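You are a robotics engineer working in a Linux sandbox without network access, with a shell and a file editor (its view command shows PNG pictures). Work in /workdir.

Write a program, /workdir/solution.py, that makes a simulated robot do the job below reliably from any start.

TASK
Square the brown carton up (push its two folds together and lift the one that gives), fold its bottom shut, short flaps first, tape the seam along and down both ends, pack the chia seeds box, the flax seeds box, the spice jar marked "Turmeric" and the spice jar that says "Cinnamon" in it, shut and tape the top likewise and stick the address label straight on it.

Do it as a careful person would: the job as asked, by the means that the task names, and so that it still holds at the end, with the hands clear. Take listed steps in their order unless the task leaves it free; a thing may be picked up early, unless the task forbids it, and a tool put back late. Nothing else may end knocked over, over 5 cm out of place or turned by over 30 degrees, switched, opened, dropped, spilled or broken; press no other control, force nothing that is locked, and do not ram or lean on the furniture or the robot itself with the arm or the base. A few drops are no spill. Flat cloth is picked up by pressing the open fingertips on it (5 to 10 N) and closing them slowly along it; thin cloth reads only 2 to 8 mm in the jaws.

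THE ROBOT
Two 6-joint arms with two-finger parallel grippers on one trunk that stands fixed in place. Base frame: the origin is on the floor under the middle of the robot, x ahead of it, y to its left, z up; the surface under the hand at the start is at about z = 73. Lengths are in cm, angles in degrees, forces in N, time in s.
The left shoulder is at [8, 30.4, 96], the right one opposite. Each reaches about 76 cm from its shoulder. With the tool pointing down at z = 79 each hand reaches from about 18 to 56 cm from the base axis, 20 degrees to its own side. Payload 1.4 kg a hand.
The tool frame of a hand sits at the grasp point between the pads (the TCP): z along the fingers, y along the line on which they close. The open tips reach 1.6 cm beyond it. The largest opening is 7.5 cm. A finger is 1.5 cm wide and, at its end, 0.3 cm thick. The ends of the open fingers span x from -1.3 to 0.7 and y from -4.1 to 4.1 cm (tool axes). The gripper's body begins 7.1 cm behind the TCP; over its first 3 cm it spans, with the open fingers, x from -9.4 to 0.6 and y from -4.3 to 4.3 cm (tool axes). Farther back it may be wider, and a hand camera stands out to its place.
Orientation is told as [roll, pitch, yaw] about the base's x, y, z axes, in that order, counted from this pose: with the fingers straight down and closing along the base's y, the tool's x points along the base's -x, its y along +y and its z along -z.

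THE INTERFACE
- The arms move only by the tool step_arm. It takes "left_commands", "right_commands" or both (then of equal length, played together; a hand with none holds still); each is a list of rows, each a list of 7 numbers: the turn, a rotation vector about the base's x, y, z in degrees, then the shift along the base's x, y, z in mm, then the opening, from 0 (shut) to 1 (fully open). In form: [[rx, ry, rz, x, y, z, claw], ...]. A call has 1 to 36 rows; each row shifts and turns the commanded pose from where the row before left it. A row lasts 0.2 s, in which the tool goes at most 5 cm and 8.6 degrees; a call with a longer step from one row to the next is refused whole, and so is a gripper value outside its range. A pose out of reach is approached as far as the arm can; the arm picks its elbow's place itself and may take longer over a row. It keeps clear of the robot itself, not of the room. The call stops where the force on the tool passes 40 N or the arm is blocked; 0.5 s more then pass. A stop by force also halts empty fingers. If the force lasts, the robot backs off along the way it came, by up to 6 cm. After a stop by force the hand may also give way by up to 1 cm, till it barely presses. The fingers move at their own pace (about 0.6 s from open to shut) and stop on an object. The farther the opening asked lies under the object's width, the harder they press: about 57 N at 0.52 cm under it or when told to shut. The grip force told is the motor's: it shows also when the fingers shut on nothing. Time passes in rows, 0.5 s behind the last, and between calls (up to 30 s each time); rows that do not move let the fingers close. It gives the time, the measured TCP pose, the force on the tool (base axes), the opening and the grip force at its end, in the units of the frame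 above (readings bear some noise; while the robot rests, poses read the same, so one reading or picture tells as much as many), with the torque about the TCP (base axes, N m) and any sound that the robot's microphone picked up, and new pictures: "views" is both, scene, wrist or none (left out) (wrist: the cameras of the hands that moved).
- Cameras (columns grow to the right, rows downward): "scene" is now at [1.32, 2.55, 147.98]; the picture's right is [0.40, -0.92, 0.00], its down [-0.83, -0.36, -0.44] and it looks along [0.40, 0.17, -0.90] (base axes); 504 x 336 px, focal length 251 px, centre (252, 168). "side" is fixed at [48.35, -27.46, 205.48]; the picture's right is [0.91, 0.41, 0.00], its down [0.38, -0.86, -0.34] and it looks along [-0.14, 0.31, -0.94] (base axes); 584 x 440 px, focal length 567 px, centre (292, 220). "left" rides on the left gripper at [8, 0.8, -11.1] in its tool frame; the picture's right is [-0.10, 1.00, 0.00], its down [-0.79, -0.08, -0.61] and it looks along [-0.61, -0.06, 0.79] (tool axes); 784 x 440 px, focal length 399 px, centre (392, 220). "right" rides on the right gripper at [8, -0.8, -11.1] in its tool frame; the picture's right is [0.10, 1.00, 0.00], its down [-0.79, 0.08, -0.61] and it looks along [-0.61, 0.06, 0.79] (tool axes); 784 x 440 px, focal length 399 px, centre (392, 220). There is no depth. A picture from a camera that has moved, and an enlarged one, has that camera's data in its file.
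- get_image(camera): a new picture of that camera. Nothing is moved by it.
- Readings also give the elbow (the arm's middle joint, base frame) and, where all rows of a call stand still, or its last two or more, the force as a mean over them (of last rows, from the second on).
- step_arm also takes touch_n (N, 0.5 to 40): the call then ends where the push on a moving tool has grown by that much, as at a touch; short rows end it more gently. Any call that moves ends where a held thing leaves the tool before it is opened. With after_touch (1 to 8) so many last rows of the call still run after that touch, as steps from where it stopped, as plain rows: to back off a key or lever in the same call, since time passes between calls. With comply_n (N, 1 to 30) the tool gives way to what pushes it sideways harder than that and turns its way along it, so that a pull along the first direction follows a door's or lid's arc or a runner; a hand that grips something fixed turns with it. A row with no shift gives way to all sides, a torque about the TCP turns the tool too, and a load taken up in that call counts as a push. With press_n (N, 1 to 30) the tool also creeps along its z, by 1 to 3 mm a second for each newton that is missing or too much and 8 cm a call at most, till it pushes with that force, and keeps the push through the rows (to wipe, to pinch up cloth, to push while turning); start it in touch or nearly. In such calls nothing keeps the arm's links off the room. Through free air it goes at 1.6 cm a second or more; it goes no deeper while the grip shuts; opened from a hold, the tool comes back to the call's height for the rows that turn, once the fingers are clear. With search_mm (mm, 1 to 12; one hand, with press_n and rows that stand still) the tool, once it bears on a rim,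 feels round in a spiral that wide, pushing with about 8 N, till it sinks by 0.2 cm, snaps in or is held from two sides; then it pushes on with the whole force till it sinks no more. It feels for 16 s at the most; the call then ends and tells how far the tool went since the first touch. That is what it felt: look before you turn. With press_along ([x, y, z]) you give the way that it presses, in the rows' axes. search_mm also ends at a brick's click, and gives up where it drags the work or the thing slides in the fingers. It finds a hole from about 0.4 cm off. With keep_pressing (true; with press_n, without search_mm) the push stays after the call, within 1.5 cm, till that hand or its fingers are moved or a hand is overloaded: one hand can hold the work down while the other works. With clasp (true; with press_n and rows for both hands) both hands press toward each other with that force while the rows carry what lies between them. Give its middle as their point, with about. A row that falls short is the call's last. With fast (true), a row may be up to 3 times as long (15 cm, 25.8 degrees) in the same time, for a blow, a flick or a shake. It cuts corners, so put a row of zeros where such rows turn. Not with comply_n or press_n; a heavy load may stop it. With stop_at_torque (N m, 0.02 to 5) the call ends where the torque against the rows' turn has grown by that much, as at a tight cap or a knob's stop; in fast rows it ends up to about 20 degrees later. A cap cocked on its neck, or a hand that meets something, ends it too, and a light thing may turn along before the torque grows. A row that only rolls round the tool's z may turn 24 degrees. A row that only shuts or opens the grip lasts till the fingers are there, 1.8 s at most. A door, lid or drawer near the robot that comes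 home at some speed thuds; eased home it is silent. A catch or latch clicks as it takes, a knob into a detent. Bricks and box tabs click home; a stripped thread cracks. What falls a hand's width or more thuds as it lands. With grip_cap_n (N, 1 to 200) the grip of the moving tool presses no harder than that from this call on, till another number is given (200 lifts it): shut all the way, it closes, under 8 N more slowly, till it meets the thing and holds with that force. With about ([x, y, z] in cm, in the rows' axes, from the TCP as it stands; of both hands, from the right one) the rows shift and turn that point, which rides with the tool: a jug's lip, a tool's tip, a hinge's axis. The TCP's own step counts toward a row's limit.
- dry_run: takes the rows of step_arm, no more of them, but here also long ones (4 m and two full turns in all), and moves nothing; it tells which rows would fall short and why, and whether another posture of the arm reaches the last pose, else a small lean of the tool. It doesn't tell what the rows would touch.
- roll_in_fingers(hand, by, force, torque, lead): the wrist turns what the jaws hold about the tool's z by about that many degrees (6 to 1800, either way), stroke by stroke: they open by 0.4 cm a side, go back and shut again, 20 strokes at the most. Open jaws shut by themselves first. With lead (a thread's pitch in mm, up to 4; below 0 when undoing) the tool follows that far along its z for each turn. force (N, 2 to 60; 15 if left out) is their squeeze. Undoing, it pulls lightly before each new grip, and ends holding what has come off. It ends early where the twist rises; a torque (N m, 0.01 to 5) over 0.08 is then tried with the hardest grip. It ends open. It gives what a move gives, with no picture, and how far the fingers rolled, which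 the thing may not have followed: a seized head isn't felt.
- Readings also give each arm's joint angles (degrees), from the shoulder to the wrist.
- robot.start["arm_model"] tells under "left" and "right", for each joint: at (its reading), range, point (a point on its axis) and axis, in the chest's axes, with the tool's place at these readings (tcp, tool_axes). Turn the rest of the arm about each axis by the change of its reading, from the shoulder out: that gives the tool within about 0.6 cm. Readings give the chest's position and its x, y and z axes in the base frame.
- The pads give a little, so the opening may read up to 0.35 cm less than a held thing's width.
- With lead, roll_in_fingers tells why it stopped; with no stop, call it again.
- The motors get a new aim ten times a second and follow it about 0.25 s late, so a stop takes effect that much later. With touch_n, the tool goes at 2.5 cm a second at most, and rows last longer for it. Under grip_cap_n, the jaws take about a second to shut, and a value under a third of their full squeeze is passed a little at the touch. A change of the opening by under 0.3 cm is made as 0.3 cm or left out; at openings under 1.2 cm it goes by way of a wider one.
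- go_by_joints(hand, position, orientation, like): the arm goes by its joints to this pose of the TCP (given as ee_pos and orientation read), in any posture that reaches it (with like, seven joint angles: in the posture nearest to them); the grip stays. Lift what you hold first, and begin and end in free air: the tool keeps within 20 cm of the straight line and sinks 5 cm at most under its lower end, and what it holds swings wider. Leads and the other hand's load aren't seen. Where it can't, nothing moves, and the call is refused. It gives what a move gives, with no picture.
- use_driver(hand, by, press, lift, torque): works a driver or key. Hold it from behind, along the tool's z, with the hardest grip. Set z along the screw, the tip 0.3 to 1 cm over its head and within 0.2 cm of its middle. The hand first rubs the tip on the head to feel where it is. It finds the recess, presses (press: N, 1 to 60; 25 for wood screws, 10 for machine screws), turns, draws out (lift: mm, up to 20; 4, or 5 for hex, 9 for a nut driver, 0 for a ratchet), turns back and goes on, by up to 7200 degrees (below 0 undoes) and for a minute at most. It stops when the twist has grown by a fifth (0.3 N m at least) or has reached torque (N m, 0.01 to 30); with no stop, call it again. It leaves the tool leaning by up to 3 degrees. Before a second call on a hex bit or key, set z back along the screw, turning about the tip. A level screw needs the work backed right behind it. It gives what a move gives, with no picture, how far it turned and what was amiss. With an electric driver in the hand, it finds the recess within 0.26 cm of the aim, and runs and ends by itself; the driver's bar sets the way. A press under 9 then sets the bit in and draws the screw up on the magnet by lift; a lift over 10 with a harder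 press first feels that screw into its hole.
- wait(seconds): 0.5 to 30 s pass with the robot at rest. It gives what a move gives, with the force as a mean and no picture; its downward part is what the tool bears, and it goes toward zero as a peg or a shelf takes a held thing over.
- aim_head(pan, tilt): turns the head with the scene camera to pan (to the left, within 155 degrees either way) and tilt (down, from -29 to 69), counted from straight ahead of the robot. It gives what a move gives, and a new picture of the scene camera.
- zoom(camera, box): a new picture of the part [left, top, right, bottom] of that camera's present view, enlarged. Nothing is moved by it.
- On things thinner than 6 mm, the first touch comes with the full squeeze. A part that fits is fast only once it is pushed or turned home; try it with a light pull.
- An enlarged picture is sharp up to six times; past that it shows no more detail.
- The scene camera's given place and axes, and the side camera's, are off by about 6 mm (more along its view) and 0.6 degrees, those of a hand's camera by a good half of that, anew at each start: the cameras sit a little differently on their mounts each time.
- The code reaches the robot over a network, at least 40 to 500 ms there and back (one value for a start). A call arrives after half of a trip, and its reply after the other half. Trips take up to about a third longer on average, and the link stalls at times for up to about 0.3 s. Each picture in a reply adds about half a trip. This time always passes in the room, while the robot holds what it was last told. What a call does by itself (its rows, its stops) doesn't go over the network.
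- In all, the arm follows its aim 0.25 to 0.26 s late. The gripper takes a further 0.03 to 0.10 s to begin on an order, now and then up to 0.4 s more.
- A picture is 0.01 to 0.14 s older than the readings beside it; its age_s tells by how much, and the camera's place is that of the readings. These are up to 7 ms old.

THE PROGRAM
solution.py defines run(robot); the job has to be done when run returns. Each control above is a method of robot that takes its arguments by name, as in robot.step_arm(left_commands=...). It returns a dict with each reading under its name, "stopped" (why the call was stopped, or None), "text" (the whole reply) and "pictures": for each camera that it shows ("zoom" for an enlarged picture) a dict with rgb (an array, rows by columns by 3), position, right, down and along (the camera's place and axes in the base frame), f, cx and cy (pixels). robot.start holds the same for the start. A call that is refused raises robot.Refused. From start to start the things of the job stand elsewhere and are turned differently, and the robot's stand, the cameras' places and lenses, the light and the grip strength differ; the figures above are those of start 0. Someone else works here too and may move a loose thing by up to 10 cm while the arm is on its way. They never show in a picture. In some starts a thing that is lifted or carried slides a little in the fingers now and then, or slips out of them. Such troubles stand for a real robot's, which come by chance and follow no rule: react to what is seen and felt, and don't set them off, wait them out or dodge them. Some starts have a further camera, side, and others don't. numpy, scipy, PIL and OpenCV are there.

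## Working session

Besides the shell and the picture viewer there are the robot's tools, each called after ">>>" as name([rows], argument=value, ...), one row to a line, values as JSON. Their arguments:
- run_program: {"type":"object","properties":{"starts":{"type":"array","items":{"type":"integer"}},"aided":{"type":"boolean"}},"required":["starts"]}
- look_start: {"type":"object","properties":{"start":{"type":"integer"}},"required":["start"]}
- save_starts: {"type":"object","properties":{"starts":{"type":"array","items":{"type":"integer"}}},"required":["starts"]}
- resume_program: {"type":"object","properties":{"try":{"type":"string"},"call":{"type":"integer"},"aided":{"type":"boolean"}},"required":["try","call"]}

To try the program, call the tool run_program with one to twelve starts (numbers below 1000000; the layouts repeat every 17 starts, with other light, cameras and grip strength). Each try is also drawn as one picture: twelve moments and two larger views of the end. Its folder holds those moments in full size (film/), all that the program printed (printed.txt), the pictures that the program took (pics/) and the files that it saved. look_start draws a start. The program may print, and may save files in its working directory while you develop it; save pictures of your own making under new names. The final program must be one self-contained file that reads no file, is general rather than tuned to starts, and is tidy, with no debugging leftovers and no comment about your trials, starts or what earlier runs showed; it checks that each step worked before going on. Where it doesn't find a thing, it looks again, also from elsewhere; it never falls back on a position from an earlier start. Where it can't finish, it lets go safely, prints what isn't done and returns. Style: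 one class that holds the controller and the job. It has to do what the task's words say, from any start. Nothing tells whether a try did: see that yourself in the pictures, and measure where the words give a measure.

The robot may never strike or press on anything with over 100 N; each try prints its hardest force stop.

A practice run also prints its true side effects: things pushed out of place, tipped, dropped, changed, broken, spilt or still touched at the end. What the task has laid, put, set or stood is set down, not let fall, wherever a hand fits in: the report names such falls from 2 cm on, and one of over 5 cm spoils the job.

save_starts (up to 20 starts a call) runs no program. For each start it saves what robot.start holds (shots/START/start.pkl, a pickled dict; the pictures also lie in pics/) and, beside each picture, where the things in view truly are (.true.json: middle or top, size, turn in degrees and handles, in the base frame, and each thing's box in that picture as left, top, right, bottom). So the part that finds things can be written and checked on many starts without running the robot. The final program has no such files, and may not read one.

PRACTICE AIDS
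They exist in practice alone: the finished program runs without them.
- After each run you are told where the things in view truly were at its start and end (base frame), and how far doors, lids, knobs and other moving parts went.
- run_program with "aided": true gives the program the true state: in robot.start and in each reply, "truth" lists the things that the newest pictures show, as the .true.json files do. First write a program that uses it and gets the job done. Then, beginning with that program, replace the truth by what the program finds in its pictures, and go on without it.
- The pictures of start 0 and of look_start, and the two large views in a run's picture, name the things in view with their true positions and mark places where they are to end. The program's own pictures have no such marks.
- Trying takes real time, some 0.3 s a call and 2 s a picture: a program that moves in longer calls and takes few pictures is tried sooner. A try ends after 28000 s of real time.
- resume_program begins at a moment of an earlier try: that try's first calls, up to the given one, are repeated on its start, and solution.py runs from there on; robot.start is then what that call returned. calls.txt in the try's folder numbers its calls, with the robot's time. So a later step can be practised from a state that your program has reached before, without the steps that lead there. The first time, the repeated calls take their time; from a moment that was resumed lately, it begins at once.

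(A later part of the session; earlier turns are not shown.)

>>> run_program(starts=[17,31,32,33,19,20,22,23,24,25,26,27], aided=true)

```text
start 17: the program ran to its end; ended at 755 s after 268 calls; force stops 0; side effects: none; picture: runs/070_start17/film.png
truly, at the start (base frame, cm): brown carton middle [33.4, -1.2, 73.2], turned -84.0 degrees; chia seeds box middle [35.5, 38.8, 77.2], turned -134.0 degrees; brown carton inside top [29.2, -1.6, 79.8], turned -84.0 degrees; flax seeds box middle [27.5, 31.7, 77.2], turned -143.0 degrees; spice jar middle [29.7, 45.1, 77.0], turned -128.0 degrees; spice jar middle [21.9, 38.1, 77.0], turned -146.0 degrees; address label middle [38.4, 27.8, 81.0], turned -138.0 degrees; lid middle [29.7, 45.1, 79.9], turned -128.0 degrees; lid middle [21.9, 38.1, 79.9], turned -146.0 degrees; brown carton left bottom flap middle [25.4, 0.6, 73.8], turned to 0.0 degrees (shut 90.0, open 0.0); brown carton left wall middle [33.1, 1.3, 73.8], turned to 2.0 degrees (shut 90.0, open 0.0); brown carton front bottom flap middle [25.3, -2.0, 73.2], turned to 0.0 degrees (shut 90.0, open 0.0); brown carton left top flap middle [40.8, 2.1, 73.8], turned to 0.0 degrees (shut 90.0, open 0.0); brown carton front top flap middle [41.5, -0.4, 73.2], turned to 0.0 degrees (shut 90.0, open 0.0); brown carton back bottom flap middle [26.5, -14.9, 74.0], turned to 0.0 degrees (shut 90.0, open 0.0); brown carton back wall middle [34.6, -14.1, 74.0], turned to 178.0 degrees (shut 90.0, open 0.0)
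truly, at the end (base frame, cm): brown carton middle [38.3, -18.0, 84.4], turned -55.0 degrees; chia seeds box middle [35.5, 38.8, 77.2], turned -134.0 degrees; brown carton inside top [43.8, -14.2, 88.6], turned -55.0 degrees; flax seeds box middle [27.5, 31.7, 77.2], turned -143.0 degrees; spice jar middle [29.7, 45.1, 77.0], turned -128.0 degrees; spice jar middle [21.9, 38.1, 77.0], turned -146.0 degrees; address label middle [38.4, 27.8, 81.0], turned -138.0 degrees; lid middle [29.7, 45.1, 79.9], turned -128.0 degrees; lid middle [21.9, 38.1, 79.9], turned -146.0 degrees; red tape gun middle [32.9, -42.2, 76.4], turned 1.0 degrees; parcel fittings tray middle [33.0, -42.7, 73.4], turned -89.0 degrees; parcel parts tray middle [34.3, 32.4, 73.4], turned -138.0 degrees; brown carton front bottom flap middle [38.3, -18.0, 92.5], turned to 0.6 degrees (shut 90.0, open 0.0); brown carton right bottom flap middle [50.1, -25.3, 92.1], turned to 1.2 degrees (shut 90.0, open 0.0); label feeder middle [40.9, 25.0, 77.2], turned -138.0 degrees; brown carton right wall middle [50.1, -25.4, 84.4], turned to 56.6 degrees (shut 90.0, open 0.0)
truly, parts that move: brown carton left bottom flap turns from 90 (shut) to 0 (open) degrees: 0 at the start, 0 to 5.1 on the way, 1 at the end; brown carton left wall turns from 90 (shut) to 0 (open) degrees: 2 at the start, 2 to 132.4 on the way, 56.6 at the end; brown carton front bottom flap turns from 90 (shut) to 0 (open) degrees: 0 at the start, -3.7 to 0.6 on the way, 0.6 at the end; brown carton left top flap turns from 90 (shut) to 0 (open) degrees: 0 at the start, 0 to 0 on the way, -0 at the end; brown carton front top flap turns from 90 (shut) to 0 (open) degrees: 0 at the start, -3.2 to 1.3 on the way, 0.1 at the end; brown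 carton back bottom flap turns from 90 (shut) to 0 (open) degrees: 0 at the start, -15.5 to 1 on the way, -2.6 at the end; brown carton back wall turns from 90 (shut) to 0 (open) degrees: 178 at the start, 47.6 to 178 on the way, 123.4 at the end; brown carton back top flap turns from 90 (shut) to 0 (open) degrees: 0 at the start, 0 to 1.3 on the way, 1.1 at the end
   TROUBLE did not get hold of the flap
   TROUBLE did not get hold of the flap
   TROUBLE did not get hold of the flap
   TROUBLE did not get hold of the flap
Gave up: did not get hold of the flap. Not done: fold the long bottom flaps, tape the bottom, tip the carton o

start 31: the program ran to its end; ended at 994 s after 375 calls; force stops 0; side effects: none; picture: runs/070_start31/film.png
truly, at the start (base frame, cm): brown carton middle [39.9, -26.1, 73.2], turned -88.0 degrees; chia seeds box middle [42.0, 12.3, 77.2], turned -93.0 degrees; brown carton inside top [35.7, -26.2, 79.9], turned -88.0 degrees; flax seeds box middle [40.7, 1.6, 77.2], turned -102.0 degrees; spice jar middle [33.5, 13.1, 77.0], turned -87.0 degrees; spice jar middle [32.2, 2.7, 77.0], turned -105.0 degrees; address label middle [51.4, 5.8, 81.0], turned -97.0 degrees; brown carton left bottom flap middle [32.1, -23.8, 73.8], turned to 0.0 degrees (shut 90.0, open 0.0); lid middle [32.2, 2.7, 79.9], turned -105.0 degrees; brown carton front bottom flap middle [31.8, -26.3, 73.2], turned to -0.0 degrees (shut 90.0, open 0.0); brown carton left wall middle [39.8, -23.6, 73.8], turned to 2.0 degrees (shut 90.0, open 0.0); lid middle [33.5, 13.1, 79.9], turned -87.0 degrees; brown carton left top flap middle [47.6, -23.3, 73.8], turned to 0.0 degrees (shut 90.0, open 0.0); brown carton back bottom flap middle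 [32.2, -39.3, 74.0], turned to 0.0 degrees (shut 90.0, open 0.0); brown carton front top flap middle [48.1, -25.8, 73.2], turned to -0.0 degrees (shut 90.0, open 0.0); brown carton back wall middle [40.3, -39.1, 74.0], turned to 178.0 degrees (shut 90.0, open 0.0)
truly, at the end (base frame, cm): brown carton middle [60.3, -17.8, 86.5], turned -95.0 degrees; chia seeds box middle [42.0, 12.3, 77.2], turned -93.0 degrees; brown carton inside top [64.5, -18.2, 79.9], turned -95.0 degrees; flax seeds box middle [40.7, 1.6, 77.2], turned -102.0 degrees; spice jar middle [33.5, 13.1, 77.0], turned -87.0 degrees; spice jar middle [32.2, 2.7, 77.0], turned -105.0 degrees; address label middle [51.4, 5.8, 81.0], turned -97.0 degrees; red tape gun middle [43.6, -63.0, 76.4], turned 20.0 degrees; parcel fittings tray middle [43.2, -61.9, 73.4], turned -89.0 degrees
truly, parts that move: brown carton left bottom flap turns from 90 (shut) to 0 (open) degrees: 0 at the start, 0 to 108.8 on the way, 89.9 at the end; brown carton front bottom flap turns from 90 (shut) to 0 (open) degrees: -0 at the start, -0.5 to 90.4 on the way, 90.3 at the end; brown carton left wall turns from 90 (shut) to 0 (open) degrees: 2 at the start, 2 to 135 on the way, 89.7 at the end; brown carton left top flap turns from 90 (shut) to 0 (open) degrees: 0 at the start, -1.4 to 2.1 on the way, -1.4 at the end; brown carton back bottom flap turns from 90 (shut) to 0 (open) degrees: 0 at the start, -13.8 to 90.4 on the way, 90.3 at the end; brown carton front top flap turns from 90 (shut) to 0 (open) degrees: -0 at the start, -0 to 1 on the way, 0.9 at the end; brown carton back wall turns from 90 (shut) to 0 (open) degrees: 178 at the start, 45 to 178 on the way, 90.3 at the end; brown carton back top flap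 turns from 90 (shut) to 0 (open) degrees: 0 at the start, 0 to 1.9 on the way, 1.2 at the end
   TROUBLE did not get hold of the flap
   TROUBLE did not get hold of the flap
   TROUBLE did not get hold of the flap
   TROUBLE did not get hold of the flap
Gave up: did not get hold of the flap. Not done: stand the carton upright, pack the chia seeds box, pack the f

start 32: the program ran to its end; ended at 1860 s after 647 calls; force stops 0; side effects: none; picture: runs/070_start32/film.png
truly, at the start (base frame, cm): brown carton middle [51.7, -17.8, 73.2], turned -101.0 degrees; chia seeds box middle [50.8, 9.1, 77.2], turned 46.0 degrees; brown carton inside top [47.6, -17.0, 79.8], turned -101.0 degrees; flax seeds box middle [58.8, 16.2, 77.2], turned 37.0 degrees; spice jar middle [56.6, 2.9, 77.0], turned 52.0 degrees; spice jar middle [64.4, 9.9, 77.0], turned 34.0 degrees; address label middle [47.9, 20.1, 81.0], turned 42.0 degrees; brown carton left bottom flap middle [44.6, -13.9, 73.8], turned to 0.0 degrees (shut 90.0, open 0.0); brown carton front bottom flap middle [43.8, -16.3, 73.2], turned to 0.0 degrees (shut 90.0, open 0.0); brown carton back bottom flap middle [41.3, -29.0, 74.0], turned to 0.0 degrees (shut 90.0, open 0.0); brown carton right bottom flap middle [41.2, -31.5, 73.4], turned to -0.0 degrees (shut 90.0, open 0.0); brown carton left wall middle [52.2, -15.4, 73.8], turned to 2.0 degrees (shut 90.0, open 0.0); brown carton back wall middle [49.2, -30.6, 74.0], turned to 178.0 degrees (shut 90.0, open 0.0); lid middle [56.6, 2.9, 79.9], turned 52.0 degrees; brown carton left top flap middle [59.8, -16.8, 73.8], turned to 0.0 degrees (shut 90.0, open 0.0); label feeder middle [45.4, 23.0, 77.2], turned 42.0 degrees
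truly, at the end (base frame, cm): brown carton middle [50.9, -14.2, 78.0], turned -51.0 degrees; chia seeds box middle [49.7, -19.6, 77.4], turned 40.0 degrees; brown carton inside top [45.7, -18.4, 73.8], turned -51.0 degrees; flax seeds box middle [45.3, -14.8, 77.4], turned 39.0 degrees; spice jar middle [45.2, -23.2, 77.2], turned -31.0 degrees; spice jar middle [40.8, -18.4, 77.2], turned -63.0 degrees; address label middle [47.9, 20.1, 81.0], turned 42.0 degrees; brown carton back top flap middle [40.6, -22.7, 86.1], turned to 1.4 degrees (shut 90.0, open 0.0); parcel fittings tray middle [53.3, -56.9, 73.4], turned -88.0 degrees; brown carton back wall middle [40.6, -22.7, 78.0], turned to 90.6 degrees (shut 90.0, open 0.0); red tape gun middle [55.2, -58.1, 76.4], turned 27.0 degrees; lid middle [45.1, -23.2, 80.2], turned -31.0 degrees
truly, parts that move: brown carton left bottom flap turns from 90 (shut) to 0 (open) degrees: 0 at the start, 0 to 112.6 on the way, 89.6 at the end; brown carton front bottom flap turns from 90 (shut) to 0 (open) degrees: 0 at the start, -1.5 to 90.4 on the way, 90.2 at the end; brown carton back bottom flap turns from 90 (shut) to 0 (open) degrees: 0 at the start, -13.7 to 90.4 on the way, 90 at the end; brown carton right bottom flap turns from 90 (shut) to 0 (open) degrees: -0 at the start, -0 to 109.4 on the way, 89.8 at the end; brown carton left wall turns from 90 (shut) to 0 (open) degrees: 2 at the start, 2 to 135 on the way, 89.4 at the end; brown carton back wall turns from 90 (shut) to 0 (open) degrees: 178 at the start, 45 to 178 on the way, 90.6 at the end; brown carton left top flap turns from 90 (shut) to 0 (open) degrees: 0 at the start, 0 to 99.9 on the way, 85.9 at the end; brown carton front top flap turns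 from 90 (shut) to 0 (open) degrees: 0 at the start, -8.6 to 74.6 on the way, 39.8 at the end
   TROUBLE the roller got stuck
   TROUBLE found no way to move the carton
   TROUBLE did not get hold of the flap
   TROUBLE did not get hold of the flap
Gave up: did not get hold of the flap. Not done: fold the long top flaps, tape the top, stick the label on, pu

start 33: the program ran to its end; ended at 1965 s after 690 calls; force stops 0; side effects: none; picture: runs/070_start33/film.png
truly, at the start (base frame, cm): brown carton middle [45.8, -10.5, 73.2], turned -88.0 degrees; chia seeds box middle [38.1, 24.2, 77.2], turned -19.0 degrees; brown carton inside top [41.5, -10.6, 79.8], turned -88.0 degrees; flax seeds box middle [47.9, 20.0, 77.2], turned -28.0 degrees; spice jar middle [34.9, 16.4, 77.0], turned -13.0 degrees; spice jar middle [44.5, 12.2, 77.0], turned -31.0 degrees; address label middle [46.9, 31.4, 81.0], turned -23.0 degrees; lid middle [34.9, 16.4, 79.9], turned -13.0 degrees; lid middle [44.5, 12.2, 79.9], turned -31.0 degrees; brown carton left bottom flap middle [37.9, -8.2, 73.8], turned to 0.0 degrees (shut 90.0, open 0.0); brown carton front bottom flap middle [37.6, -10.7, 73.2], turned to 0.0 degrees (shut 90.0, open 0.0); parcel parts tray middle [44.5, 25.8, 73.4], turned -23.0 degrees; brown carton left wall middle [45.7, -7.9, 73.8], turned to 2.0 degrees (shut 90.0, open 0.0); brown carton back bottom flap middle [38.0, -23.7, 74.0], turned to 0.0 degrees (shut 90.0, open 0.0); label feeder middle [48.4, 34.9, 77.2], turned -23.0 degrees; brown carton back wall middle [46.2, -23.4, 74.0], turned to 178.0 degrees (shut 90.0, open 0.0)
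truly, at the end (base frame, cm): brown carton middle [49.6, -14.0, 78.0], turned -49.0 degrees; chia seeds box middle [48.9, -19.6, 77.4], turned 39.0 degrees; brown carton inside top [44.6, -18.4, 73.8], turned -49.0 degrees; flax seeds box middle [44.4, -14.6, 77.4], turned 41.0 degrees; spice jar middle [44.3, -23.5, 77.2], turned 57.0 degrees; spice jar middle [41.0, -19.0, 77.1], turned 38.0 degrees; address label middle [45.9, -15.7, 83.0], turned -140.0 degrees; parcel fittings tray middle [44.4, -46.9, 73.4], turned -98.0 degrees; red tape gun middle [45.3, -47.1, 76.4], turned -8.0 degrees; label feeder middle [48.3, 34.9, 77.2], turned -24.0 degrees; brown carton back wall middle [39.6, -22.8, 78.0], turned to 90.4 degrees (shut 90.0, open 0.0); lid middle [44.2, -23.5, 80.2], turned 57.0 degrees; brown carton back top flap middle [42.1, -20.6, 82.8], turned to 90.2 degrees (shut 90.0, open 0.0)
truly, parts that move: brown carton left bottom flap turns from 90 (shut) to 0 (open) degrees: 0 at the start, 0 to 108.5 on the way, 89.6 at the end; brown carton front bottom flap turns from 90 (shut) to 0 (open) degrees: 0 at the start, -1.3 to 90.4 on the way, 90 at the end; brown carton left wall turns from 90 (shut) to 0 (open) degrees: 2 at the start, 2 to 91.6 on the way, 89.6 at the end; brown carton back bottom flap turns from 90 (shut) to 0 (open) degrees: 0 at the start, -14.7 to 90.4 on the way, 90 at the end; brown carton back wall turns from 90 (shut) to 0 (open) degrees: 178 at the start, 45.2 to 178 on the way, 90.4 at the end; brown carton left top flap turns from 90 (shut) to 0 (open) degrees: 0 at the start, 0 to 99.2 on the way, 89.9 at the end; brown carton front top flap turns from 90 (shut) to 0 (open) degrees: 0 at the start, -11.1 to 90.4 on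 the way, 90.2 at the end; brown carton right bottom flap turns from 90 (shut) to 0 (open) degrees: -0 at the start, -0 to 107.5 on the way, 89.6 at the end
   TROUBLE an arm was stopped: out of reach
   TROUBLE an arm was stopped: out of reach
   TROUBLE an arm was stopped: out of reach
The carton is packed, taped and labelled.

start 19: the program ran to its end; ended at 1368 s after 500 calls; force stops 0; side effects: none; picture: runs/070_start19/film.png
truly, at the start (base frame, cm): brown carton middle [40.4, -10.0, 73.2], turned -94.0 degrees; chia seeds box middle [32.5, 17.2, 77.2], turned 21.0 degrees; brown carton inside top [36.2, -9.7, 79.8], turned -94.0 degrees; flax seeds box middle [42.7, 20.3, 77.2], turned 12.0 degrees; spice jar middle [35.2, 9.1, 77.0], turned 27.0 degrees; spice jar middle [45.2, 12.2, 77.0], turned 9.0 degrees; address label middle [34.5, 28.4, 81.0], turned 17.0 degrees; label feeder middle [33.4, 32.0, 77.2], turned 17.0 degrees; lid middle [45.2, 12.2, 79.9], turned 9.0 degrees; lid middle [35.2, 9.1, 79.9], turned 27.0 degrees; parcel parts tray middle [36.3, 22.5, 73.4], turned 17.0 degrees; brown carton left bottom flap middle [32.8, -6.9, 73.8], turned to 0.0 degrees (shut 90.0, open 0.0); brown carton front bottom flap middle [32.2, -9.4, 73.2], turned to 0.0 degrees (shut 90.0, open 0.0); brown carton left wall middle [40.5, -7.4, 73.8], turned to 2.0 degrees (shut 90.0, open 0.0); brown carton back bottom flap middle [31.4, -22.4, 74.0], turned to 0.0 degrees (shut 90.0, open 0.0); brown carton back wall middle [39.5, -22.9, 74.0], turned to 178.0 degrees (shut 90.0, open 0.0)
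truly, at the end (base frame, cm): brown carton middle [49.1, -13.4, 78.0], turned -50.0 degrees; chia seeds box middle [47.7, -18.9, 77.4], turned -141.0 degrees; brown carton inside top [43.9, -17.6, 73.8], turned -50.0 degrees; flax seeds box middle [43.7, -13.7, 77.4], turned 39.0 degrees; spice jar middle [43.5, -22.1, 77.2], turned 21.0 degrees; spice jar middle [39.3, -17.4, 77.2], turned 67.0 degrees; address label middle [34.5, 28.4, 81.0], turned 17.0 degrees; red tape gun middle [35.4, -46.5, 76.4], turned 15.0 degrees; parcel fittings tray middle [37.9, -45.6, 73.4], turned -94.0 degrees; label feeder middle [33.4, 32.0, 77.2], turned 17.0 degrees; brown carton back top flap middle [40.4, -20.6, 85.4], turned to 39.9 degrees (shut 90.0, open 0.0); brown carton back wall middle [38.8, -21.9, 78.0], turned to 90.1 degrees (shut 90.0, open 0.0); lid middle [43.5, -22.1, 80.2], turned 21.0 degrees
truly, parts that move: brown carton left bottom flap turns from 90 (shut) to 0 (open) degrees: 0 at the start, 0 to 106.5 on the way, 89.6 at the end; brown carton front bottom flap turns from 90 (shut) to 0 (open) degrees: 0 at the start, -1.9 to 90.4 on the way, 90.2 at the end; brown carton left wall turns from 90 (shut) to 0 (open) degrees: 2 at the start, 2 to 90.1 on the way, 89.9 at the end; brown carton back bottom flap turns from 90 (shut) to 0 (open) degrees: 0 at the start, -14.2 to 90.4 on the way, 90 at the end; brown carton back wall turns from 90 (shut) to 0 (open) degrees: 178 at the start, 46.2 to 178 on the way, 90.1 at the end; brown carton left top flap turns from 90 (shut) to 0 (open) degrees: 0 at the start, 0 to 99 on the way, 85.2 at the end; brown carton front top flap turns from 90 (shut) to 0 (open) degrees: 0 at the start, -10.4 to 69.2 on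 the way, 30.2 at the end; brown carton back top flap turns from 90 (shut) to 0 (open) degrees: 0 at the start, -0.3 to 74.8 on the way, 39.9 at the end
   TROUBLE an arm was stopped: out of reach
   TROUBLE an arm was stopped: out of reach
   TROUBLE an arm was stopped: out of reach
   TROUBLE found no way to hold the short flaps
Gave up: found no way to hold the short flaps. Not done: fold the long top flaps, tape the top, stick the labe

start 20: the program ran to its end; ended at 725 s after 235 calls; force stops 0; side effects: none; picture: runs/070_start20/film.png
truly, at the start (base frame, cm): brown carton middle [47.2, -14.4, 73.2], turned -86.0 degrees; chia seeds box middle [43.1, 16.8, 77.2], turned -76.0 degrees; brown carton inside top [43.0, -14.6, 79.8], turned -86.0 degrees; flax seeds box middle [45.0, 6.3, 77.2], turned -85.0 degrees; spice jar middle [34.7, 15.1, 77.0], turned -70.0 degrees; spice jar middle [36.6, 4.7, 77.0], turned -88.0 degrees; address label middle [53.9, 13.5, 81.0], turned -80.0 degrees; lid middle [36.6, 4.7, 79.9], turned -88.0 degrees; brown carton left bottom flap middle [39.3, -12.3, 73.8], turned to 0.0 degrees (shut 90.0, open 0.0); brown carton front bottom flap middle [39.1, -14.9, 73.2], turned to 0.0 degrees (shut 90.0, open 0.0); lid middle [34.7, 15.1, 79.9], turned -70.0 degrees; brown carton left wall middle [47.1, -11.9, 73.8], turned to 2.0 degrees (shut 90.0, open 0.0); brown carton back bottom flap middle [39.9, -27.8, 74.0], turned to 0.0 degrees (shut 90.0, open 0.0); brown carton back wall middle [48.0, -27.3, 74.0], turned to 178.0 degrees (shut 90.0, open 0.0); brown carton left top flap middle [54.8, -11.4, 73.8], turned to 0.0 degrees (shut 90.0, open 0.0); brown carton front top flap middle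 [55.3, -13.9, 73.2], turned to 0.0 degrees (shut 90.0, open 0.0)
truly, at the end (base frame, cm): brown carton middle [42.6, -10.1, 84.4], turned -29.0 degrees; chia seeds box middle [43.1, 16.8, 77.2], turned -76.0 degrees; brown carton inside top [45.9, -4.3, 88.6], turned -29.0 degrees; flax seeds box middle [45.0, 6.3, 77.2], turned -85.0 degrees; spice jar middle [34.7, 15.1, 77.0], turned -70.0 degrees; spice jar middle [36.6, 4.8, 77.0], turned -88.0 degrees; address label middle [53.9, 13.5, 81.0], turned -80.0 degrees; red tape gun middle [48.7, -49.9, 76.4], turned 1.0 degrees; parcel fittings tray middle [48.9, -50.4, 73.4], turned -89.0 degrees
truly, parts that move: brown carton left bottom flap turns from 90 (shut) to 0 (open) degrees: 0 at the start, 0 to 3.8 on the way, 1.1 at the end; brown carton front bottom flap turns from 90 (shut) to 0 (open) degrees: 0 at the start, -2.4 to 0.1 on the way, -1 at the end; brown carton left wall turns from 90 (shut) to 0 (open) degrees: 2 at the start, 2 to 132.5 on the way, 53.6 at the end; brown carton back bottom flap turns from 90 (shut) to 0 (open) degrees: 0 at the start, -14.1 to 1.3 on the way, -1.1 at the end; brown carton back wall turns from 90 (shut) to 0 (open) degrees: 178 at the start, 47.5 to 178 on the way, 126.4 at the end; brown carton left top flap turns from 90 (shut) to 0 (open) degrees: 0 at the start, 0 to 0 on the way, -0 at the end; brown carton front top flap turns from 90 (shut) to 0 (open) degrees: 0 at the start, -2.8 to 0.1 on the way, 0.1 at the end; brown carton right bottom flap turns from 90 (shut) to 0 (open) degrees: -0 at the start, -0 to 1.9 on the way, 1.4 at the end
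   TROUBLE did not get hold of the flap
   TROUBLE did not get hold of the flap
   TROUBLE the carton is no longer where it was
   TROUBLE the carton is no longer where it was
Gave up: did not get hold of the flap. Not done: fold the long bottom flaps, tape the bottom, tip the carton o

start 22: the program ran to its end; ended at 1589 s after 530 calls; force stops 0; side effects: none; picture: runs/070_start22/film.png
truly, at the start (base frame, cm): brown carton middle [34.4, -13.4, 73.2], turned -92.0 degrees; chia seeds box middle [36.9, 15.4, 77.2], turned -87.0 degrees; brown carton inside top [30.2, -13.3, 79.8], turned -92.0 degrees; flax seeds box middle [36.7, 4.7, 77.2], turned -96.0 degrees; spice jar middle [28.4, 15.4, 77.0], turned -81.0 degrees; spice jar middle [28.2, 4.9, 77.0], turned -99.0 degrees; address label middle [46.9, 10.0, 81.0], turned -91.0 degrees; brown carton left bottom flap middle [26.7, -10.7, 73.8], turned to 0.0 degrees (shut 90.0, open 0.0); brown carton left wall middle [34.5, -10.9, 73.8], turned to 2.0 degrees (shut 90.0, open 0.0); brown carton front bottom flap middle [26.3, -13.2, 73.2], turned to 0.0 degrees (shut 90.0, open 0.0); brown carton back wall middle [34.1, -26.4, 74.0], turned to 178.0 degrees (shut 90.0, open 0.0); brown carton back bottom flap middle [25.9, -26.2, 74.0], turned to 0.0 degrees (shut 90.0, open 0.0); lid middle [28.2, 4.9, 79.9], turned -99.0 degrees; brown carton left top flap middle [42.2, -11.1, 73.8], turned to 0.0 degrees (shut 90.0, open 0.0); brown carton front top flap middle [42.5, -13.7, 73.2], turned to 0.0 degrees (shut 90.0, open 0.0); brown carton back top flap middle [42.2, -26.6, 74.0], turned to 0.0 degrees (shut 90.0, open 0.0)
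truly, at the end (base frame, cm): brown carton middle [49.9, -14.6, 78.0], turned -51.0 degrees; chia seeds box middle [48.7, -19.4, 77.4], turned -141.0 degrees; brown carton inside top [44.7, -18.8, 73.8], turned -51.0 degrees; flax seeds box middle [45.0, -15.1, 77.4], turned 41.0 degrees; spice jar middle [44.2, -23.4, 77.2], turned -102.0 degrees; spice jar middle [40.1, -18.5, 77.2], turned -120.0 degrees; address label middle [46.8, -16.8, 83.0], turned -140.0 degrees; red tape gun middle [39.2, -48.1, 76.4], turned -3.0 degrees; parcel fittings tray middle [39.4, -48.6, 73.4], turned -93.0 degrees; brown carton back wall middle [39.6, -23.1, 78.0], turned to 90.4 degrees (shut 90.0, open 0.0); brown carton back top flap middle [42.2, -21.0, 82.8], turned to 90.2 degrees (shut 90.0, open 0.0); lid middle [44.2, -23.3, 80.2], turned -102.0 degrees
truly, parts that move: brown carton left bottom flap turns from 90 (shut) to 0 (open) degrees: 0 at the start, 0 to 108.3 on the way, 89.6 at the end; brown carton left wall turns from 90 (shut) to 0 (open) degrees: 2 at the start, 2 to 131.9 on the way, 89.6 at the end; brown carton front bottom flap turns from 90 (shut) to 0 (open) degrees: 0 at the start, -1.8 to 90.4 on the way, 90 at the end; brown carton back wall turns from 90 (shut) to 0 (open) degrees: 178 at the start, 45 to 178 on the way, 90.4 at the end; brown carton back bottom flap turns from 90 (shut) to 0 (open) degrees: 0 at the start, -13 to 90.4 on the way, 90 at the end; brown carton left top flap turns from 90 (shut) to 0 (open) degrees: 0 at the start, 0 to 96.4 on the way, 89.9 at the end; brown carton front top flap turns from 90 (shut) to 0 (open) degrees: 0 at the start, -7.8 to 90.4 on the way, 90.2 at the end; brown carton back top flap turns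 from 90 (shut) to 0 (open) degrees: 0 at the start, 0 to 90.4 on the way, 90.2 at the end
The carton is packed, taped and labelled.

start 23: the program ran to its end; ended at 1563 s after 555 calls; force stops 0; side effects: none; picture: runs/070_start23/film.png
truly, at the start (base frame, cm): brown carton middle [44.8, -28.2, 73.2], turned 29.0 degrees; chia seeds box middle [45.8, 25.5, 77.2], turned -154.0 degrees; brown carton inside top [46.8, -31.9, 79.8], turned 29.0 degrees; flax seeds box middle [35.9, 21.4, 77.2], turned -163.0 degrees; spice jar middle [42.4, 33.2, 77.0], turned -148.0 degrees; spice jar middle [32.7, 29.3, 77.0], turned -166.0 degrees; address label middle [44.8, 14.1, 81.0], turned -158.0 degrees; lid middle [32.7, 29.3, 79.9], turned -166.0 degrees; lid middle [42.4, 33.2, 79.9], turned -148.0 degrees; label feeder middle [46.3, 10.6, 77.2], turned -158.0 degrees; parcel parts tray middle [42.5, 19.8, 73.4], turned -158.0 degrees; brown carton left top flap middle [38.9, -22.6, 73.8], turned to 0.0 degrees (shut 90.0, open 0.0); brown carton front top flap middle [40.9, -21.0, 73.2], turned to 0.0 degrees (shut 90.0, open 0.0); brown carton left wall middle [42.6, -29.4, 73.8], turned to 2.0 degrees (shut 90.0, open 0.0); brown carton back top flap middle [52.3, -14.8, 74.0], turned to 0.0 degrees (shut 90.0, open 0.0); brown carton right top flap middle [54.7, -13.9, 73.4], turned to -0.0 degrees (shut 90.0, open 0.0)
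truly, at the end (base frame, cm): brown carton middle [50.1, -13.8, 78.0], turned -49.0 degrees; chia seeds box middle [48.7, -19.5, 77.4], turned -140.0 degrees; brown carton inside top [45.0, -18.2, 73.8], turned -49.0 degrees; flax seeds box middle [44.7, -14.3, 77.4], turned -139.0 degrees; spice jar middle [40.6, -18.0, 77.2], turned -137.0 degrees; address label middle [47.1, -16.2, 83.0], turned -138.0 degrees; red tape gun middle [44.6, -57.3, 76.4], turned -8.0 degrees; parcel fittings tray middle [44.5, -57.5, 73.4], turned -98.0 degrees; brown carton back wall middle [40.0, -22.6, 78.0], turned to 90.5 degrees (shut 90.0, open 0.0); brown carton back top flap middle [42.5, -20.4, 82.8], turned to 90.2 degrees (shut 90.0, open 0.0)
truly, parts that move: brown carton left top flap turns from 90 (shut) to 0 (open) degrees: 0 at the start, 0 to 99.9 on the way, 89.9 at the end; brown carton front top flap turns from 90 (shut) to 0 (open) degrees: 0 at the start, -11.7 to 90.4 on the way, 90.2 at the end; brown carton left wall turns from 90 (shut) to 0 (open) degrees: 2 at the start, 2 to 135 on the way, 89.5 at the end; brown carton back top flap turns from 90 (shut) to 0 (open) degrees: 0 at the start, 0 to 90.4 on the way, 90.2 at the end; brown carton right top flap turns from 90 (shut) to 0 (open) degrees: -0 at the start, -0 to 100.2 on the way, 89.9 at the end; brown carton back wall turns from 90 (shut) to 0 (open) degrees: 178 at the start, 45 to 178 on the way, 90.5 at the end; brown carton left bottom flap turns from 90 (shut) to 0 (open) degrees: 0 at the start, 0 to 108.3 on the way, 89.6 at the end; brown carton front bottom flap turns from 90 (shut) to 0 (open) degrees: 0 at the start, -1.5 to 90.4 on the way, 90 at the end
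   TROUBLE an arm was stopped: stopped in row 9 (right hand): the held thing left the tool; the commanded pose
The carton is packed, taped and labelled.

start 24: the program ran to its end; ended at 1668 s after 533 calls; force stops 0; side effects: none; picture: runs/070_start24/film.png
truly, at the start (base frame, cm): brown carton middle [34.3, -18.7, 73.2], turned -83.0 degrees; chia seeds box middle [34.0, 18.4, 77.2], turned -86.0 degrees; brown carton inside top [30.1, -19.3, 79.8], turned -83.0 degrees; flax seeds box middle [34.1, 7.7, 77.2], turned -95.0 degrees; spice jar middle [25.5, 18.2, 77.0], turned -80.0 degrees; spice jar middle [25.6, 7.7, 77.0], turned -98.0 degrees; address label middle [44.1, 13.3, 81.0], turned -90.0 degrees; lid middle [25.5, 18.2, 79.9], turned -80.0 degrees; lid middle [25.6, 7.7, 79.9], turned -98.0 degrees; brown carton left wall middle [34.0, -16.2, 73.8], turned to 2.0 degrees (shut 90.0, open 0.0); brown carton left bottom flap middle [26.3, -17.2, 73.8], turned to 0.0 degrees (shut 90.0, open 0.0); label feeder middle [47.9, 13.3, 77.2], turned -90.0 degrees; parcel parts tray middle [38.0, 13.3, 73.4], turned -90.0 degrees; brown carton front bottom flap middle [26.2, -19.7, 73.2], turned to 0.0 degrees (shut 90.0, open 0.0); brown carton left top flap middle [41.7, -15.3, 73.8], turned to 0.0 degrees (shut 90.0, open 0.0); brown carton front top flap middle [42.4, -17.7, 73.2], turned to 0.0 degrees (shut 90.0, open 0.0)
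truly, at the end (base frame, cm): brown carton middle [49.9, -14.6, 78.0], turned -50.0 degrees; chia seeds box middle [48.3, -19.9, 77.4], turned -141.0 degrees; brown carton inside top [44.8, -18.9, 73.8], turned -50.0 degrees; flax seeds box middle [44.9, -15.2, 77.4], turned 39.0 degrees; spice jar middle [44.5, -24.0, 77.2], turned 36.0 degrees; spice jar middle [40.2, -18.8, 77.2], turned -133.0 degrees; address label middle [46.4, -16.4, 83.0], turned -140.0 degrees; red tape gun middle [38.4, -56.1, 76.4], turned 0.0 degrees; parcel fittings tray middle [38.6, -56.4, 73.4], turned -90.0 degrees; brown carton back wall middle [39.8, -23.3, 78.0], turned to 90.3 degrees (shut 90.0, open 0.0); brown carton back top flap middle [42.3, -21.2, 82.8], turned to 90.2 degrees (shut 90.0, open 0.0); lid middle [44.5, -24.0, 80.2], turned 36.0 degrees
truly, parts that move: brown carton left wall turns from 90 (shut) to 0 (open) degrees: 2 at the start, 2 to 135 on the way, 89.7 at the end; brown carton left bottom flap turns from 90 (shut) to 0 (open) degrees: 0 at the start, 0 to 112.2 on the way, 89.6 at the end; brown carton front bottom flap turns from 90 (shut) to 0 (open) degrees: 0 at the start, -1.2 to 90.4 on the way, 90 at the end; brown carton left top flap turns from 90 (shut) to 0 (open) degrees: 0 at the start, 0 to 100 on the way, 89.9 at the end; brown carton front top flap turns from 90 (shut) to 0 (open) degrees: 0 at the start, -11.5 to 90.4 on the way, 90.2 at the end; brown carton back wall turns from 90 (shut) to 0 (open) degrees: 178 at the start, 45 to 178 on the way, 90.3 at the end; brown carton back bottom flap turns from 90 (shut) to 0 (open) degrees: 0 at the start, -14.2 to 90.4 on the way, 90 at the end; brown carton back top flap turns from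 90 (shut) to 0 (open) degrees: 0 at the start, -0.2 to 90.4 on the way, 90.2 at the end
The carton is packed, taped and labelled.

start 25: the program ran to its end; ended at 1427 s after 503 calls; force stops 0; side effects: none; picture: runs/070_start25/film.png
truly, at the start (base frame, cm): brown carton middle [35.7, -22.0, 73.2], turned -91.0 degrees; chia seeds box middle [35.7, 9.2, 77.2], turned -81.0 degrees; brown carton inside top [31.5, -22.0, 79.8], turned -91.0 degrees; flax seeds box middle [36.6, -1.5, 77.2], turned -90.0 degrees; spice jar middle [27.2, 8.2, 77.0], turned -75.0 degrees; spice jar middle [28.2, -2.2, 77.0], turned -93.0 degrees; address label middle [46.2, 4.9, 81.0], turned -85.0 degrees; brown carton left bottom flap middle [28.0, -19.4, 73.8], turned to 0.0 degrees (shut 90.0, open 0.0); brown carton front bottom flap middle [27.5, -21.9, 73.2], turned to 0.0 degrees (shut 90.0, open 0.0); brown carton left wall middle [35.7, -19.5, 73.8], turned to 2.0 degrees (shut 90.0, open 0.0); brown carton back bottom flap middle [27.4, -34.9, 74.0], turned to 0.0 degrees (shut 90.0, open 0.0); brown carton back wall middle [35.5, -35.0, 74.0], turned to 178.0 degrees (shut 90.0, open 0.0); brown carton left top flap middle [43.4, -19.6, 73.8], turned to 0.0 degrees (shut 90.0, open 0.0); brown carton front top flap middle [43.8, -22.1, 73.2], turned to 0.0 degrees (shut 90.0, open 0.0); lid middle [28.2, -2.2, 79.9], turned -93.0 degrees; brown carton back top flap middle [43.7, -35.1, 74.0], turned to 0.0 degrees (shut 90.0, open 0.0)
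truly, at the end (base frame, cm): brown carton middle [49.9, -17.6, 78.0], turned -50.0 degrees; chia seeds box middle [48.6, -22.7, 77.4], turned -141.0 degrees; brown carton inside top [44.8, -21.8, 73.8], turned -50.0 degrees; flax seeds box middle [44.4, -17.6, 77.4], turned -141.0 degrees; spice jar middle [43.9, -26.6, 77.2], turned -95.0 degrees; spice jar middle [39.8, -21.8, 77.2], turned -114.0 degrees; address label middle [47.1, -19.8, 83.0], turned -138.0 degrees; red tape gun middle [37.4, -64.4, 76.4], turned -2.0 degrees; parcel fittings tray middle [38.0, -64.1, 73.4], turned -90.0 degrees; brown carton back wall middle [39.7, -26.2, 78.0], turned to 90.4 degrees (shut 90.0, open 0.0); brown carton back top flap middle [42.2, -24.0, 82.8], turned to 90.2 degrees (shut 90.0, open 0.0); lid middle [43.9, -26.6, 80.2], turned -95.0 degrees; lid middle [39.8, -21.8, 80.2], turned -114.0 degrees; brown carton right top flap middle [48.5, -26.4, 82.4], turned to 89.9 degrees (shut 90.0, open 0.0)
truly, parts that move: brown carton left bottom flap turns from 90 (shut) to 0 (open) degrees: 0 at the start, 0 to 106.1 on the way, 89.6 at the end; brown carton front bottom flap turns from 90 (shut) to 0 (open) degrees: 0 at the start, -0.8 to 90.4 on the way, 90 at the end; brown carton left wall turns from 90 (shut) to 0 (open) degrees: 2 at the start, 2 to 133.7 on the way, 89.6 at the end; brown carton back bottom flap turns from 90 (shut) to 0 (open) degrees: 0 at the start, -13.7 to 90.4 on the way, 90 at the end; brown carton back wall turns from 90 (shut) to 0 (open) degrees: 178 at the start, 46.3 to 178 on the way, 90.4 at the end; brown carton left top flap turns from 90 (shut) to 0 (open) degrees: 0 at the start, 0 to 90.1 on the way, 89.9 at the end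; brown carton front top flap turns from 90 (shut) to 0 (open) degrees: 0 at the start, -8.2 to 90.4 on the way, 90.2 at the end; brown carton back top flap turns from 90 (shut) to 0 (open) degrees: 0 at the start, 0 to 90.4 on the way, 90.2 at the end
The carton is packed, taped and labelled.

start 26: the program ran to its end; ended at 341 s after 150 calls; force stops 0; side effects: none; picture: runs/070_start26/film.png
truly, at the start (base frame, cm): brown carton middle [42.8, -20.7, 73.2], turned -42.0 degrees; chia seeds box middle [34.0, 11.9, 77.2], turned 4.0 degrees; brown carton inside top [40.0, -23.9, 79.8], turned -42.0 degrees; flax seeds box middle [44.7, 11.9, 77.2], turned -5.0 degrees; spice jar middle [34.3, 3.4, 77.0], turned 10.0 degrees; spice jar middle [44.8, 3.4, 77.0], turned -8.0 degrees; address label middle [39.2, 22.0, 81.0], turned 0.0 degrees; brown carton left wall middle [41.0, -19.0, 73.8], turned to 2.0 degrees (shut 90.0, open 0.0); brown carton left bottom flap middle [35.7, -24.8, 73.8], turned to 0.0 degrees (shut 90.0, open 0.0); brown carton front bottom flap middle [37.3, -26.7, 73.2], turned to 0.0 degrees (shut 90.0, open 0.0); brown carton left top flap middle [46.2, -13.3, 73.8], turned to 0.0 degrees (shut 90.0, open 0.0); lid middle [34.3, 3.4, 79.9], turned 10.0 degrees; brown carton front top flap middle [48.3, -14.7, 73.2], turned to 0.0 degrees (shut 90.0, open 0.0); lid middle [44.8, 3.4, 79.9], turned -8.0 degrees; brown carton back wall middle [52.4, -29.5, 74.0], turned to 178.0 degrees (shut 90.0, open 0.0); brown carton back bottom flap middle [46.9, -35.5, 74.0], turned to 0.0 degrees (shut 90.0, open 0.0)
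truly, at the end (base frame, cm): brown carton middle [50.2, -14.2, 73.2], turned -88.0 degrees; chia seeds box middle [34.0, 11.9, 77.2], turned 4.0 degrees; brown carton inside top [46.0, -14.4, 79.9], turned -88.0 degrees; flax seeds box middle [44.7, 11.9, 77.2], turned -5.0 degrees; spice jar middle [34.3, 3.4, 77.0], turned 10.0 degrees; spice jar middle [44.8, 3.4, 77.0], turned -8.0 degrees; address label middle [39.2, 22.0, 81.0], turned 0.0 degrees; red tape gun middle [43.0, -55.8, 76.4], turned 2.0 degrees; parcel fittings tray middle [43.2, -56.3, 73.4], turned -88.0 degrees; label feeder middle [39.2, 25.8, 77.2], turned 0.0 degrees; brown carton right bottom flap middle [43.1, -29.8, 74.9], turned to 0.0 degrees (shut 90.0, open 0.0); brown carton back bottom flap middle [42.6, -27.0, 77.1], turned to 0.0 degrees (shut 90.0, open 0.0)
truly, parts that move: brown carton left wall turns from 90 (shut) to 0 (open) degrees: 2 at the start, 2 to 38.4 on the way, 15.6 at the end; brown carton left bottom flap turns from 90 (shut) to 0 (open) degrees: 0 at the start, 0 to 0.5 on the way, 0.5 at the end; brown carton front bottom flap turns from 90 (shut) to 0 (open) degrees: 0 at the start, 0 to 0 on the way, -0 at the end; brown carton left top flap turns from 90 (shut) to 0 (open) degrees: 0 at the start, 0 to 0 on the way, 0 at the end; brown carton front top flap turns from 90 (shut) to 0 (open) degrees: 0 at the start, 0 to 0 on the way, 0 at the end; brown carton back wall turns from 90 (shut) to 0 (open) degrees: 178 at the start, 141.6 to 178 on the way, 164.4 at the end; brown carton back bottom flap turns from 90 (shut) to 0 (open) degrees: 0 at the start, 0 to 0 on the way, 0 at the end; brown carton back top flap turns from 90 (shut) to 0 (open) degrees: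 0 at the start, 0 to 0 on the way, 0 at the end
   TROUBLE found no way to push the fold
   TROUBLE found no way to push the fold
   TROUBLE found no way to push the fold
   TROUBLE found no way to push the fold
Gave up: found no way to push the fold. Not done: square the carton up, stand the carton bottom up, fold the s

start 27: the program ran to its end; ended at 1474 s after 542 calls; force stops 0; side effects: none; picture: runs/070_start27/film.png
truly, at the start (base frame, cm): brown carton middle [40.4, -20.5, 73.2], turned -105.0 degrees; chia seeds box middle [41.2, 14.2, 77.2], turned -85.0 degrees; brown carton inside top [36.4, -19.4, 79.8], turned -105.0 degrees; flax seeds box middle [41.4, 3.5, 77.2], turned -94.0 degrees; spice jar middle [32.7, 13.8, 77.0], turned -79.0 degrees; spice jar middle [32.9, 3.3, 77.0], turned -97.0 degrees; address label middle [51.4, 9.2, 81.0], turned -89.0 degrees; lid middle [32.7, 13.8, 79.9], turned -79.0 degrees; lid middle [32.9, 3.3, 79.9], turned -97.0 degrees; brown carton left bottom flap middle [33.6, -16.0, 73.8], turned to 0.0 degrees (shut 90.0, open 0.0); brown carton left wall middle [41.1, -18.1, 73.8], turned to 2.0 degrees (shut 90.0, open 0.0); brown carton front bottom flap middle [32.6, -18.3, 73.2], turned to 0.0 degrees (shut 90.0, open 0.0); brown carton left top flap middle [48.6, -20.2, 73.8], turned to 0.0 degrees (shut 90.0, open 0.0); brown carton front top flap middle [48.3, -22.7, 73.2], turned to 0.0 degrees (shut 90.0, open 0.0); brown carton back bottom flap middle [29.1, -30.9, 74.0], turned to 0.0 degrees (shut 90.0, open 0.0); parcel parts tray middle [45.3, 9.1, 73.4], turned -89.0 degrees
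truly, at the end (base frame, cm): brown carton middle [49.2, -14.3, 78.0], turned -51.0 degrees; chia seeds box middle [48.0, -19.1, 77.4], turned -141.0 degrees; brown carton inside top [44.0, -18.5, 73.8], turned -51.0 degrees; flax seeds box middle [43.7, -14.8, 77.4], turned 39.0 degrees; spice jar middle [43.3, -23.2, 77.2], turned 156.0 degrees; spice jar middle [39.6, -18.2, 77.2], turned -103.0 degrees; address label middle [45.8, -16.0, 83.0], turned -140.0 degrees; red tape gun middle [44.3, -58.3, 76.4], turned 2.0 degrees; parcel fittings tray middle [44.2, -58.4, 73.4], turned -88.0 degrees; brown carton back wall middle [38.8, -22.8, 78.0], turned to 90.2 degrees (shut 90.0, open 0.0); lid middle [43.3, -23.2, 80.2], turned 156.0 degrees; brown carton back top flap middle [41.4, -20.7, 82.8], turned to 90.2 degrees (shut 90.0, open 0.0)
truly, parts that move: brown carton left bottom flap turns from 90 (shut) to 0 (open) degrees: 0 at the start, 0 to 106.4 on the way, 89.6 at the end; brown carton left wall turns from 90 (shut) to 0 (open) degrees: 2 at the start, 2 to 135 on the way, 89.8 at the end; brown carton front bottom flap turns from 90 (shut) to 0 (open) degrees: 0 at the start, -1 to 90.4 on the way, 90 at the end; brown carton left top flap turns from 90 (shut) to 0 (open) degrees: 0 at the start, 0 to 99.9 on the way, 89.9 at the end; brown carton front top flap turns from 90 (shut) to 0 (open) degrees: 0 at the start, -9.8 to 90.4 on the way, 90.2 at the end; brown carton back bottom flap turns from 90 (shut) to 0 (open) degrees: 0 at the start, -13.5 to 90.4 on the way, 90 at the end; brown carton back wall turns from 90 (shut) to 0 (open) degrees: 178 at the start, 45 to 178 on the way, 90.2 at the end; brown carton back top flap turns from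 90 (shut) to 0 (open) degrees: 0 at the start, 0 to 90.4 on the way, 90.2 at the end
   TROUBLE the flax seeds box is no longer where it was
The carton is packed, taped and labelled.
```

```bash
cd /workdir; for s in 17 20; do echo "== $s"; grep -v "^   cal" runs/070_start$s/log.txt | cut -c1-170 | head -24; done
```

```text
== 17
[68] 00looktablover t=168 real=275 cpu=40
   confirm carton 0.39 615
   confirm carton 0.42 330
   pinned 0.20 0.20
  m q=0.37 at [43.9 -4.3 79.8] yaw -88.0 skew 19 up [-0. -0. -0. -0.] [107]  C=[44.1, -4.2, 73.2] yaw -88.0 tilt 0
   confirm carton 0.31 494
  m q=0.37 at [44.3 -4.5 79.8] yaw -81.7 skew 85 up [ 0. -0. -0.  0.] [121]  C=[44.4, -4.4, 73.2] yaw -82.0 tilt 0
   confirm carton 0.29 541
  m q=0.38 at [45.1 -6.2 79.8] yaw -78.1 skew 88 up [ 0. -0. -0.  0.] [135]  C=[45.2, -6.1, 73.2] yaw -78.0 tilt 0
[135] 01squaup t=408 real=511 cpu=54
   confirm carton 0.37 710
  m q=0.32 at [ 40.4 -15.5  84.3] yaw -85.6 skew 84 up [-2. -2. -1. -0.] [148]  C=[33.5, -15.8, 84.4] yaw -85.0 tilt 90 rightW=82
[148] 02stanbottup t=443 real=543 cpu=57
   confirm carton 0.33 975
  m q=0.18 at [ 43.3 -17.8  84.3] yaw -94.1 skew 83 up [-1. 57. -1. 60.] [161]  C=[36.5, -15.9, 84.4] yaw -65.0 tilt 90 rightW=55
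  SEARCH q=0.21 at [ 42.  -15.8  84.3] yaw -12.0 skew 84 up [-0. 58. -0. 64.] [166]  C=[36.5, -15.9, 84.4] yaw -65.0 tilt 90 rightW=55
[166] 03foldshorbottflap t=486 real=615 cpu=74
   confirm carton 0.24 472
[174] in ['shut_long_flaps', 'place_carton', 'take_flap']
   TROUBLE did not get hold of the flap
   flaps (np.float64(0.15), array([ 8., 59., -0., 59.])) (np.float64(0.14), array([ 8., 59.,  0., 64.])) (np.float64(0.14), array([41., 90., 41., 88.]))
  m q=0.14 at [ 46.3 -15.8  84.3] yaw -11.0 skew 83 up [ 7. 60.  0. 64.] [189]  C=[39.2, -17.2, 84.4] yaw -52.0 tilt 90
  SEARCH q=0.19 at [ 58.2 -12.8  84.3] yaw -89.0 skew 85 up [12. 57. -6. 57.] [194]  C=[39.2, -17.2, 84.4] yaw -52.0 tilt 90
   confirm carton 0.21 797
== 20
[67] 00looktablover t=178 real=246 cpu=39
   confirm carton 0.42 644
   confirm carton 0.54 285
   pinned -0.03 0.13
  m q=0.39 at [ 49.2 -12.7  79.8] yaw -87.0 skew 18 up [ 0.  0.  0. -0.] [104]  C=[48.4, -12.8, 73.2] yaw -87.0 tilt 0
   confirm carton 0.34 661
  m q=0.39 at [ 49.6 -13.5  79.8] yaw -84.1 skew 87 up [0. 0. 0. 0.] [117]  C=[48.8, -13.6, 73.2] yaw -84.0 tilt 0
[117] 01squaup t=367 real=449 cpu=50
   confirm carton 0.36 715
  m q=0.27 at [ 40.5 -15.6  84.3] yaw -85.8 skew 85 up [-1. -0.  0.  0.] [130]  C=[32.7, -16.0, 84.4] yaw -85.0 tilt 90 rightW=84
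[130] 02stanbottup t=406 real=486 cpu=53
   confirm carton 0.28 937
  m q=0.15 at [ 44.9 -15.   84.3] yaw -92.7 skew 86 up [-1. 60. -0. 64.] [143]  C=[41.0, -14.7, 84.4] yaw -63.0 tilt 90
  SEARCH q=0.24 at [60.5  1.6 84.3] yaw -172.1 skew 85 up [ 0. 58. -2. 60.] [148]  C=[41.0, -14.7, 84.4] yaw -63.0 tilt 90
[148] 03foldshorbottflap t=450 real=560 cpu=70
   confirm carton 0.18 564
[156] in ['shut_long_flaps', 'place_carton', 'take_flap']
   TROUBLE did not get hold of the flap
   flaps (np.float64(0.24), array([ 1., 94., 56., 90.])) (np.float64(0.23), array([ 1., 56.,  2., 62.])) (np.float64(0.23), array([ 1., 93.,  1., 88.]))
  m q=0.23 at [60.4  1.6 84.3] yaw -172.3 skew 86 up [ 1. 56. -3. 62.] [168]  C=[41.0, -14.7, 84.4] yaw -63.0 tilt 90
  SEARCH q=0.26 at [54.2  2.2 84.3] yaw -93.5 skew 86 up [ 6. 94. 54. 90.] [173]  C=[41.0, -14.7, 84.4] yaw -63.0 tilt 90
   confirm carton 0.28 755
[180] in ['shut_long_flaps', 'place_carton', 'take_flap']
   TROUBLE did not get hold of the flap
```

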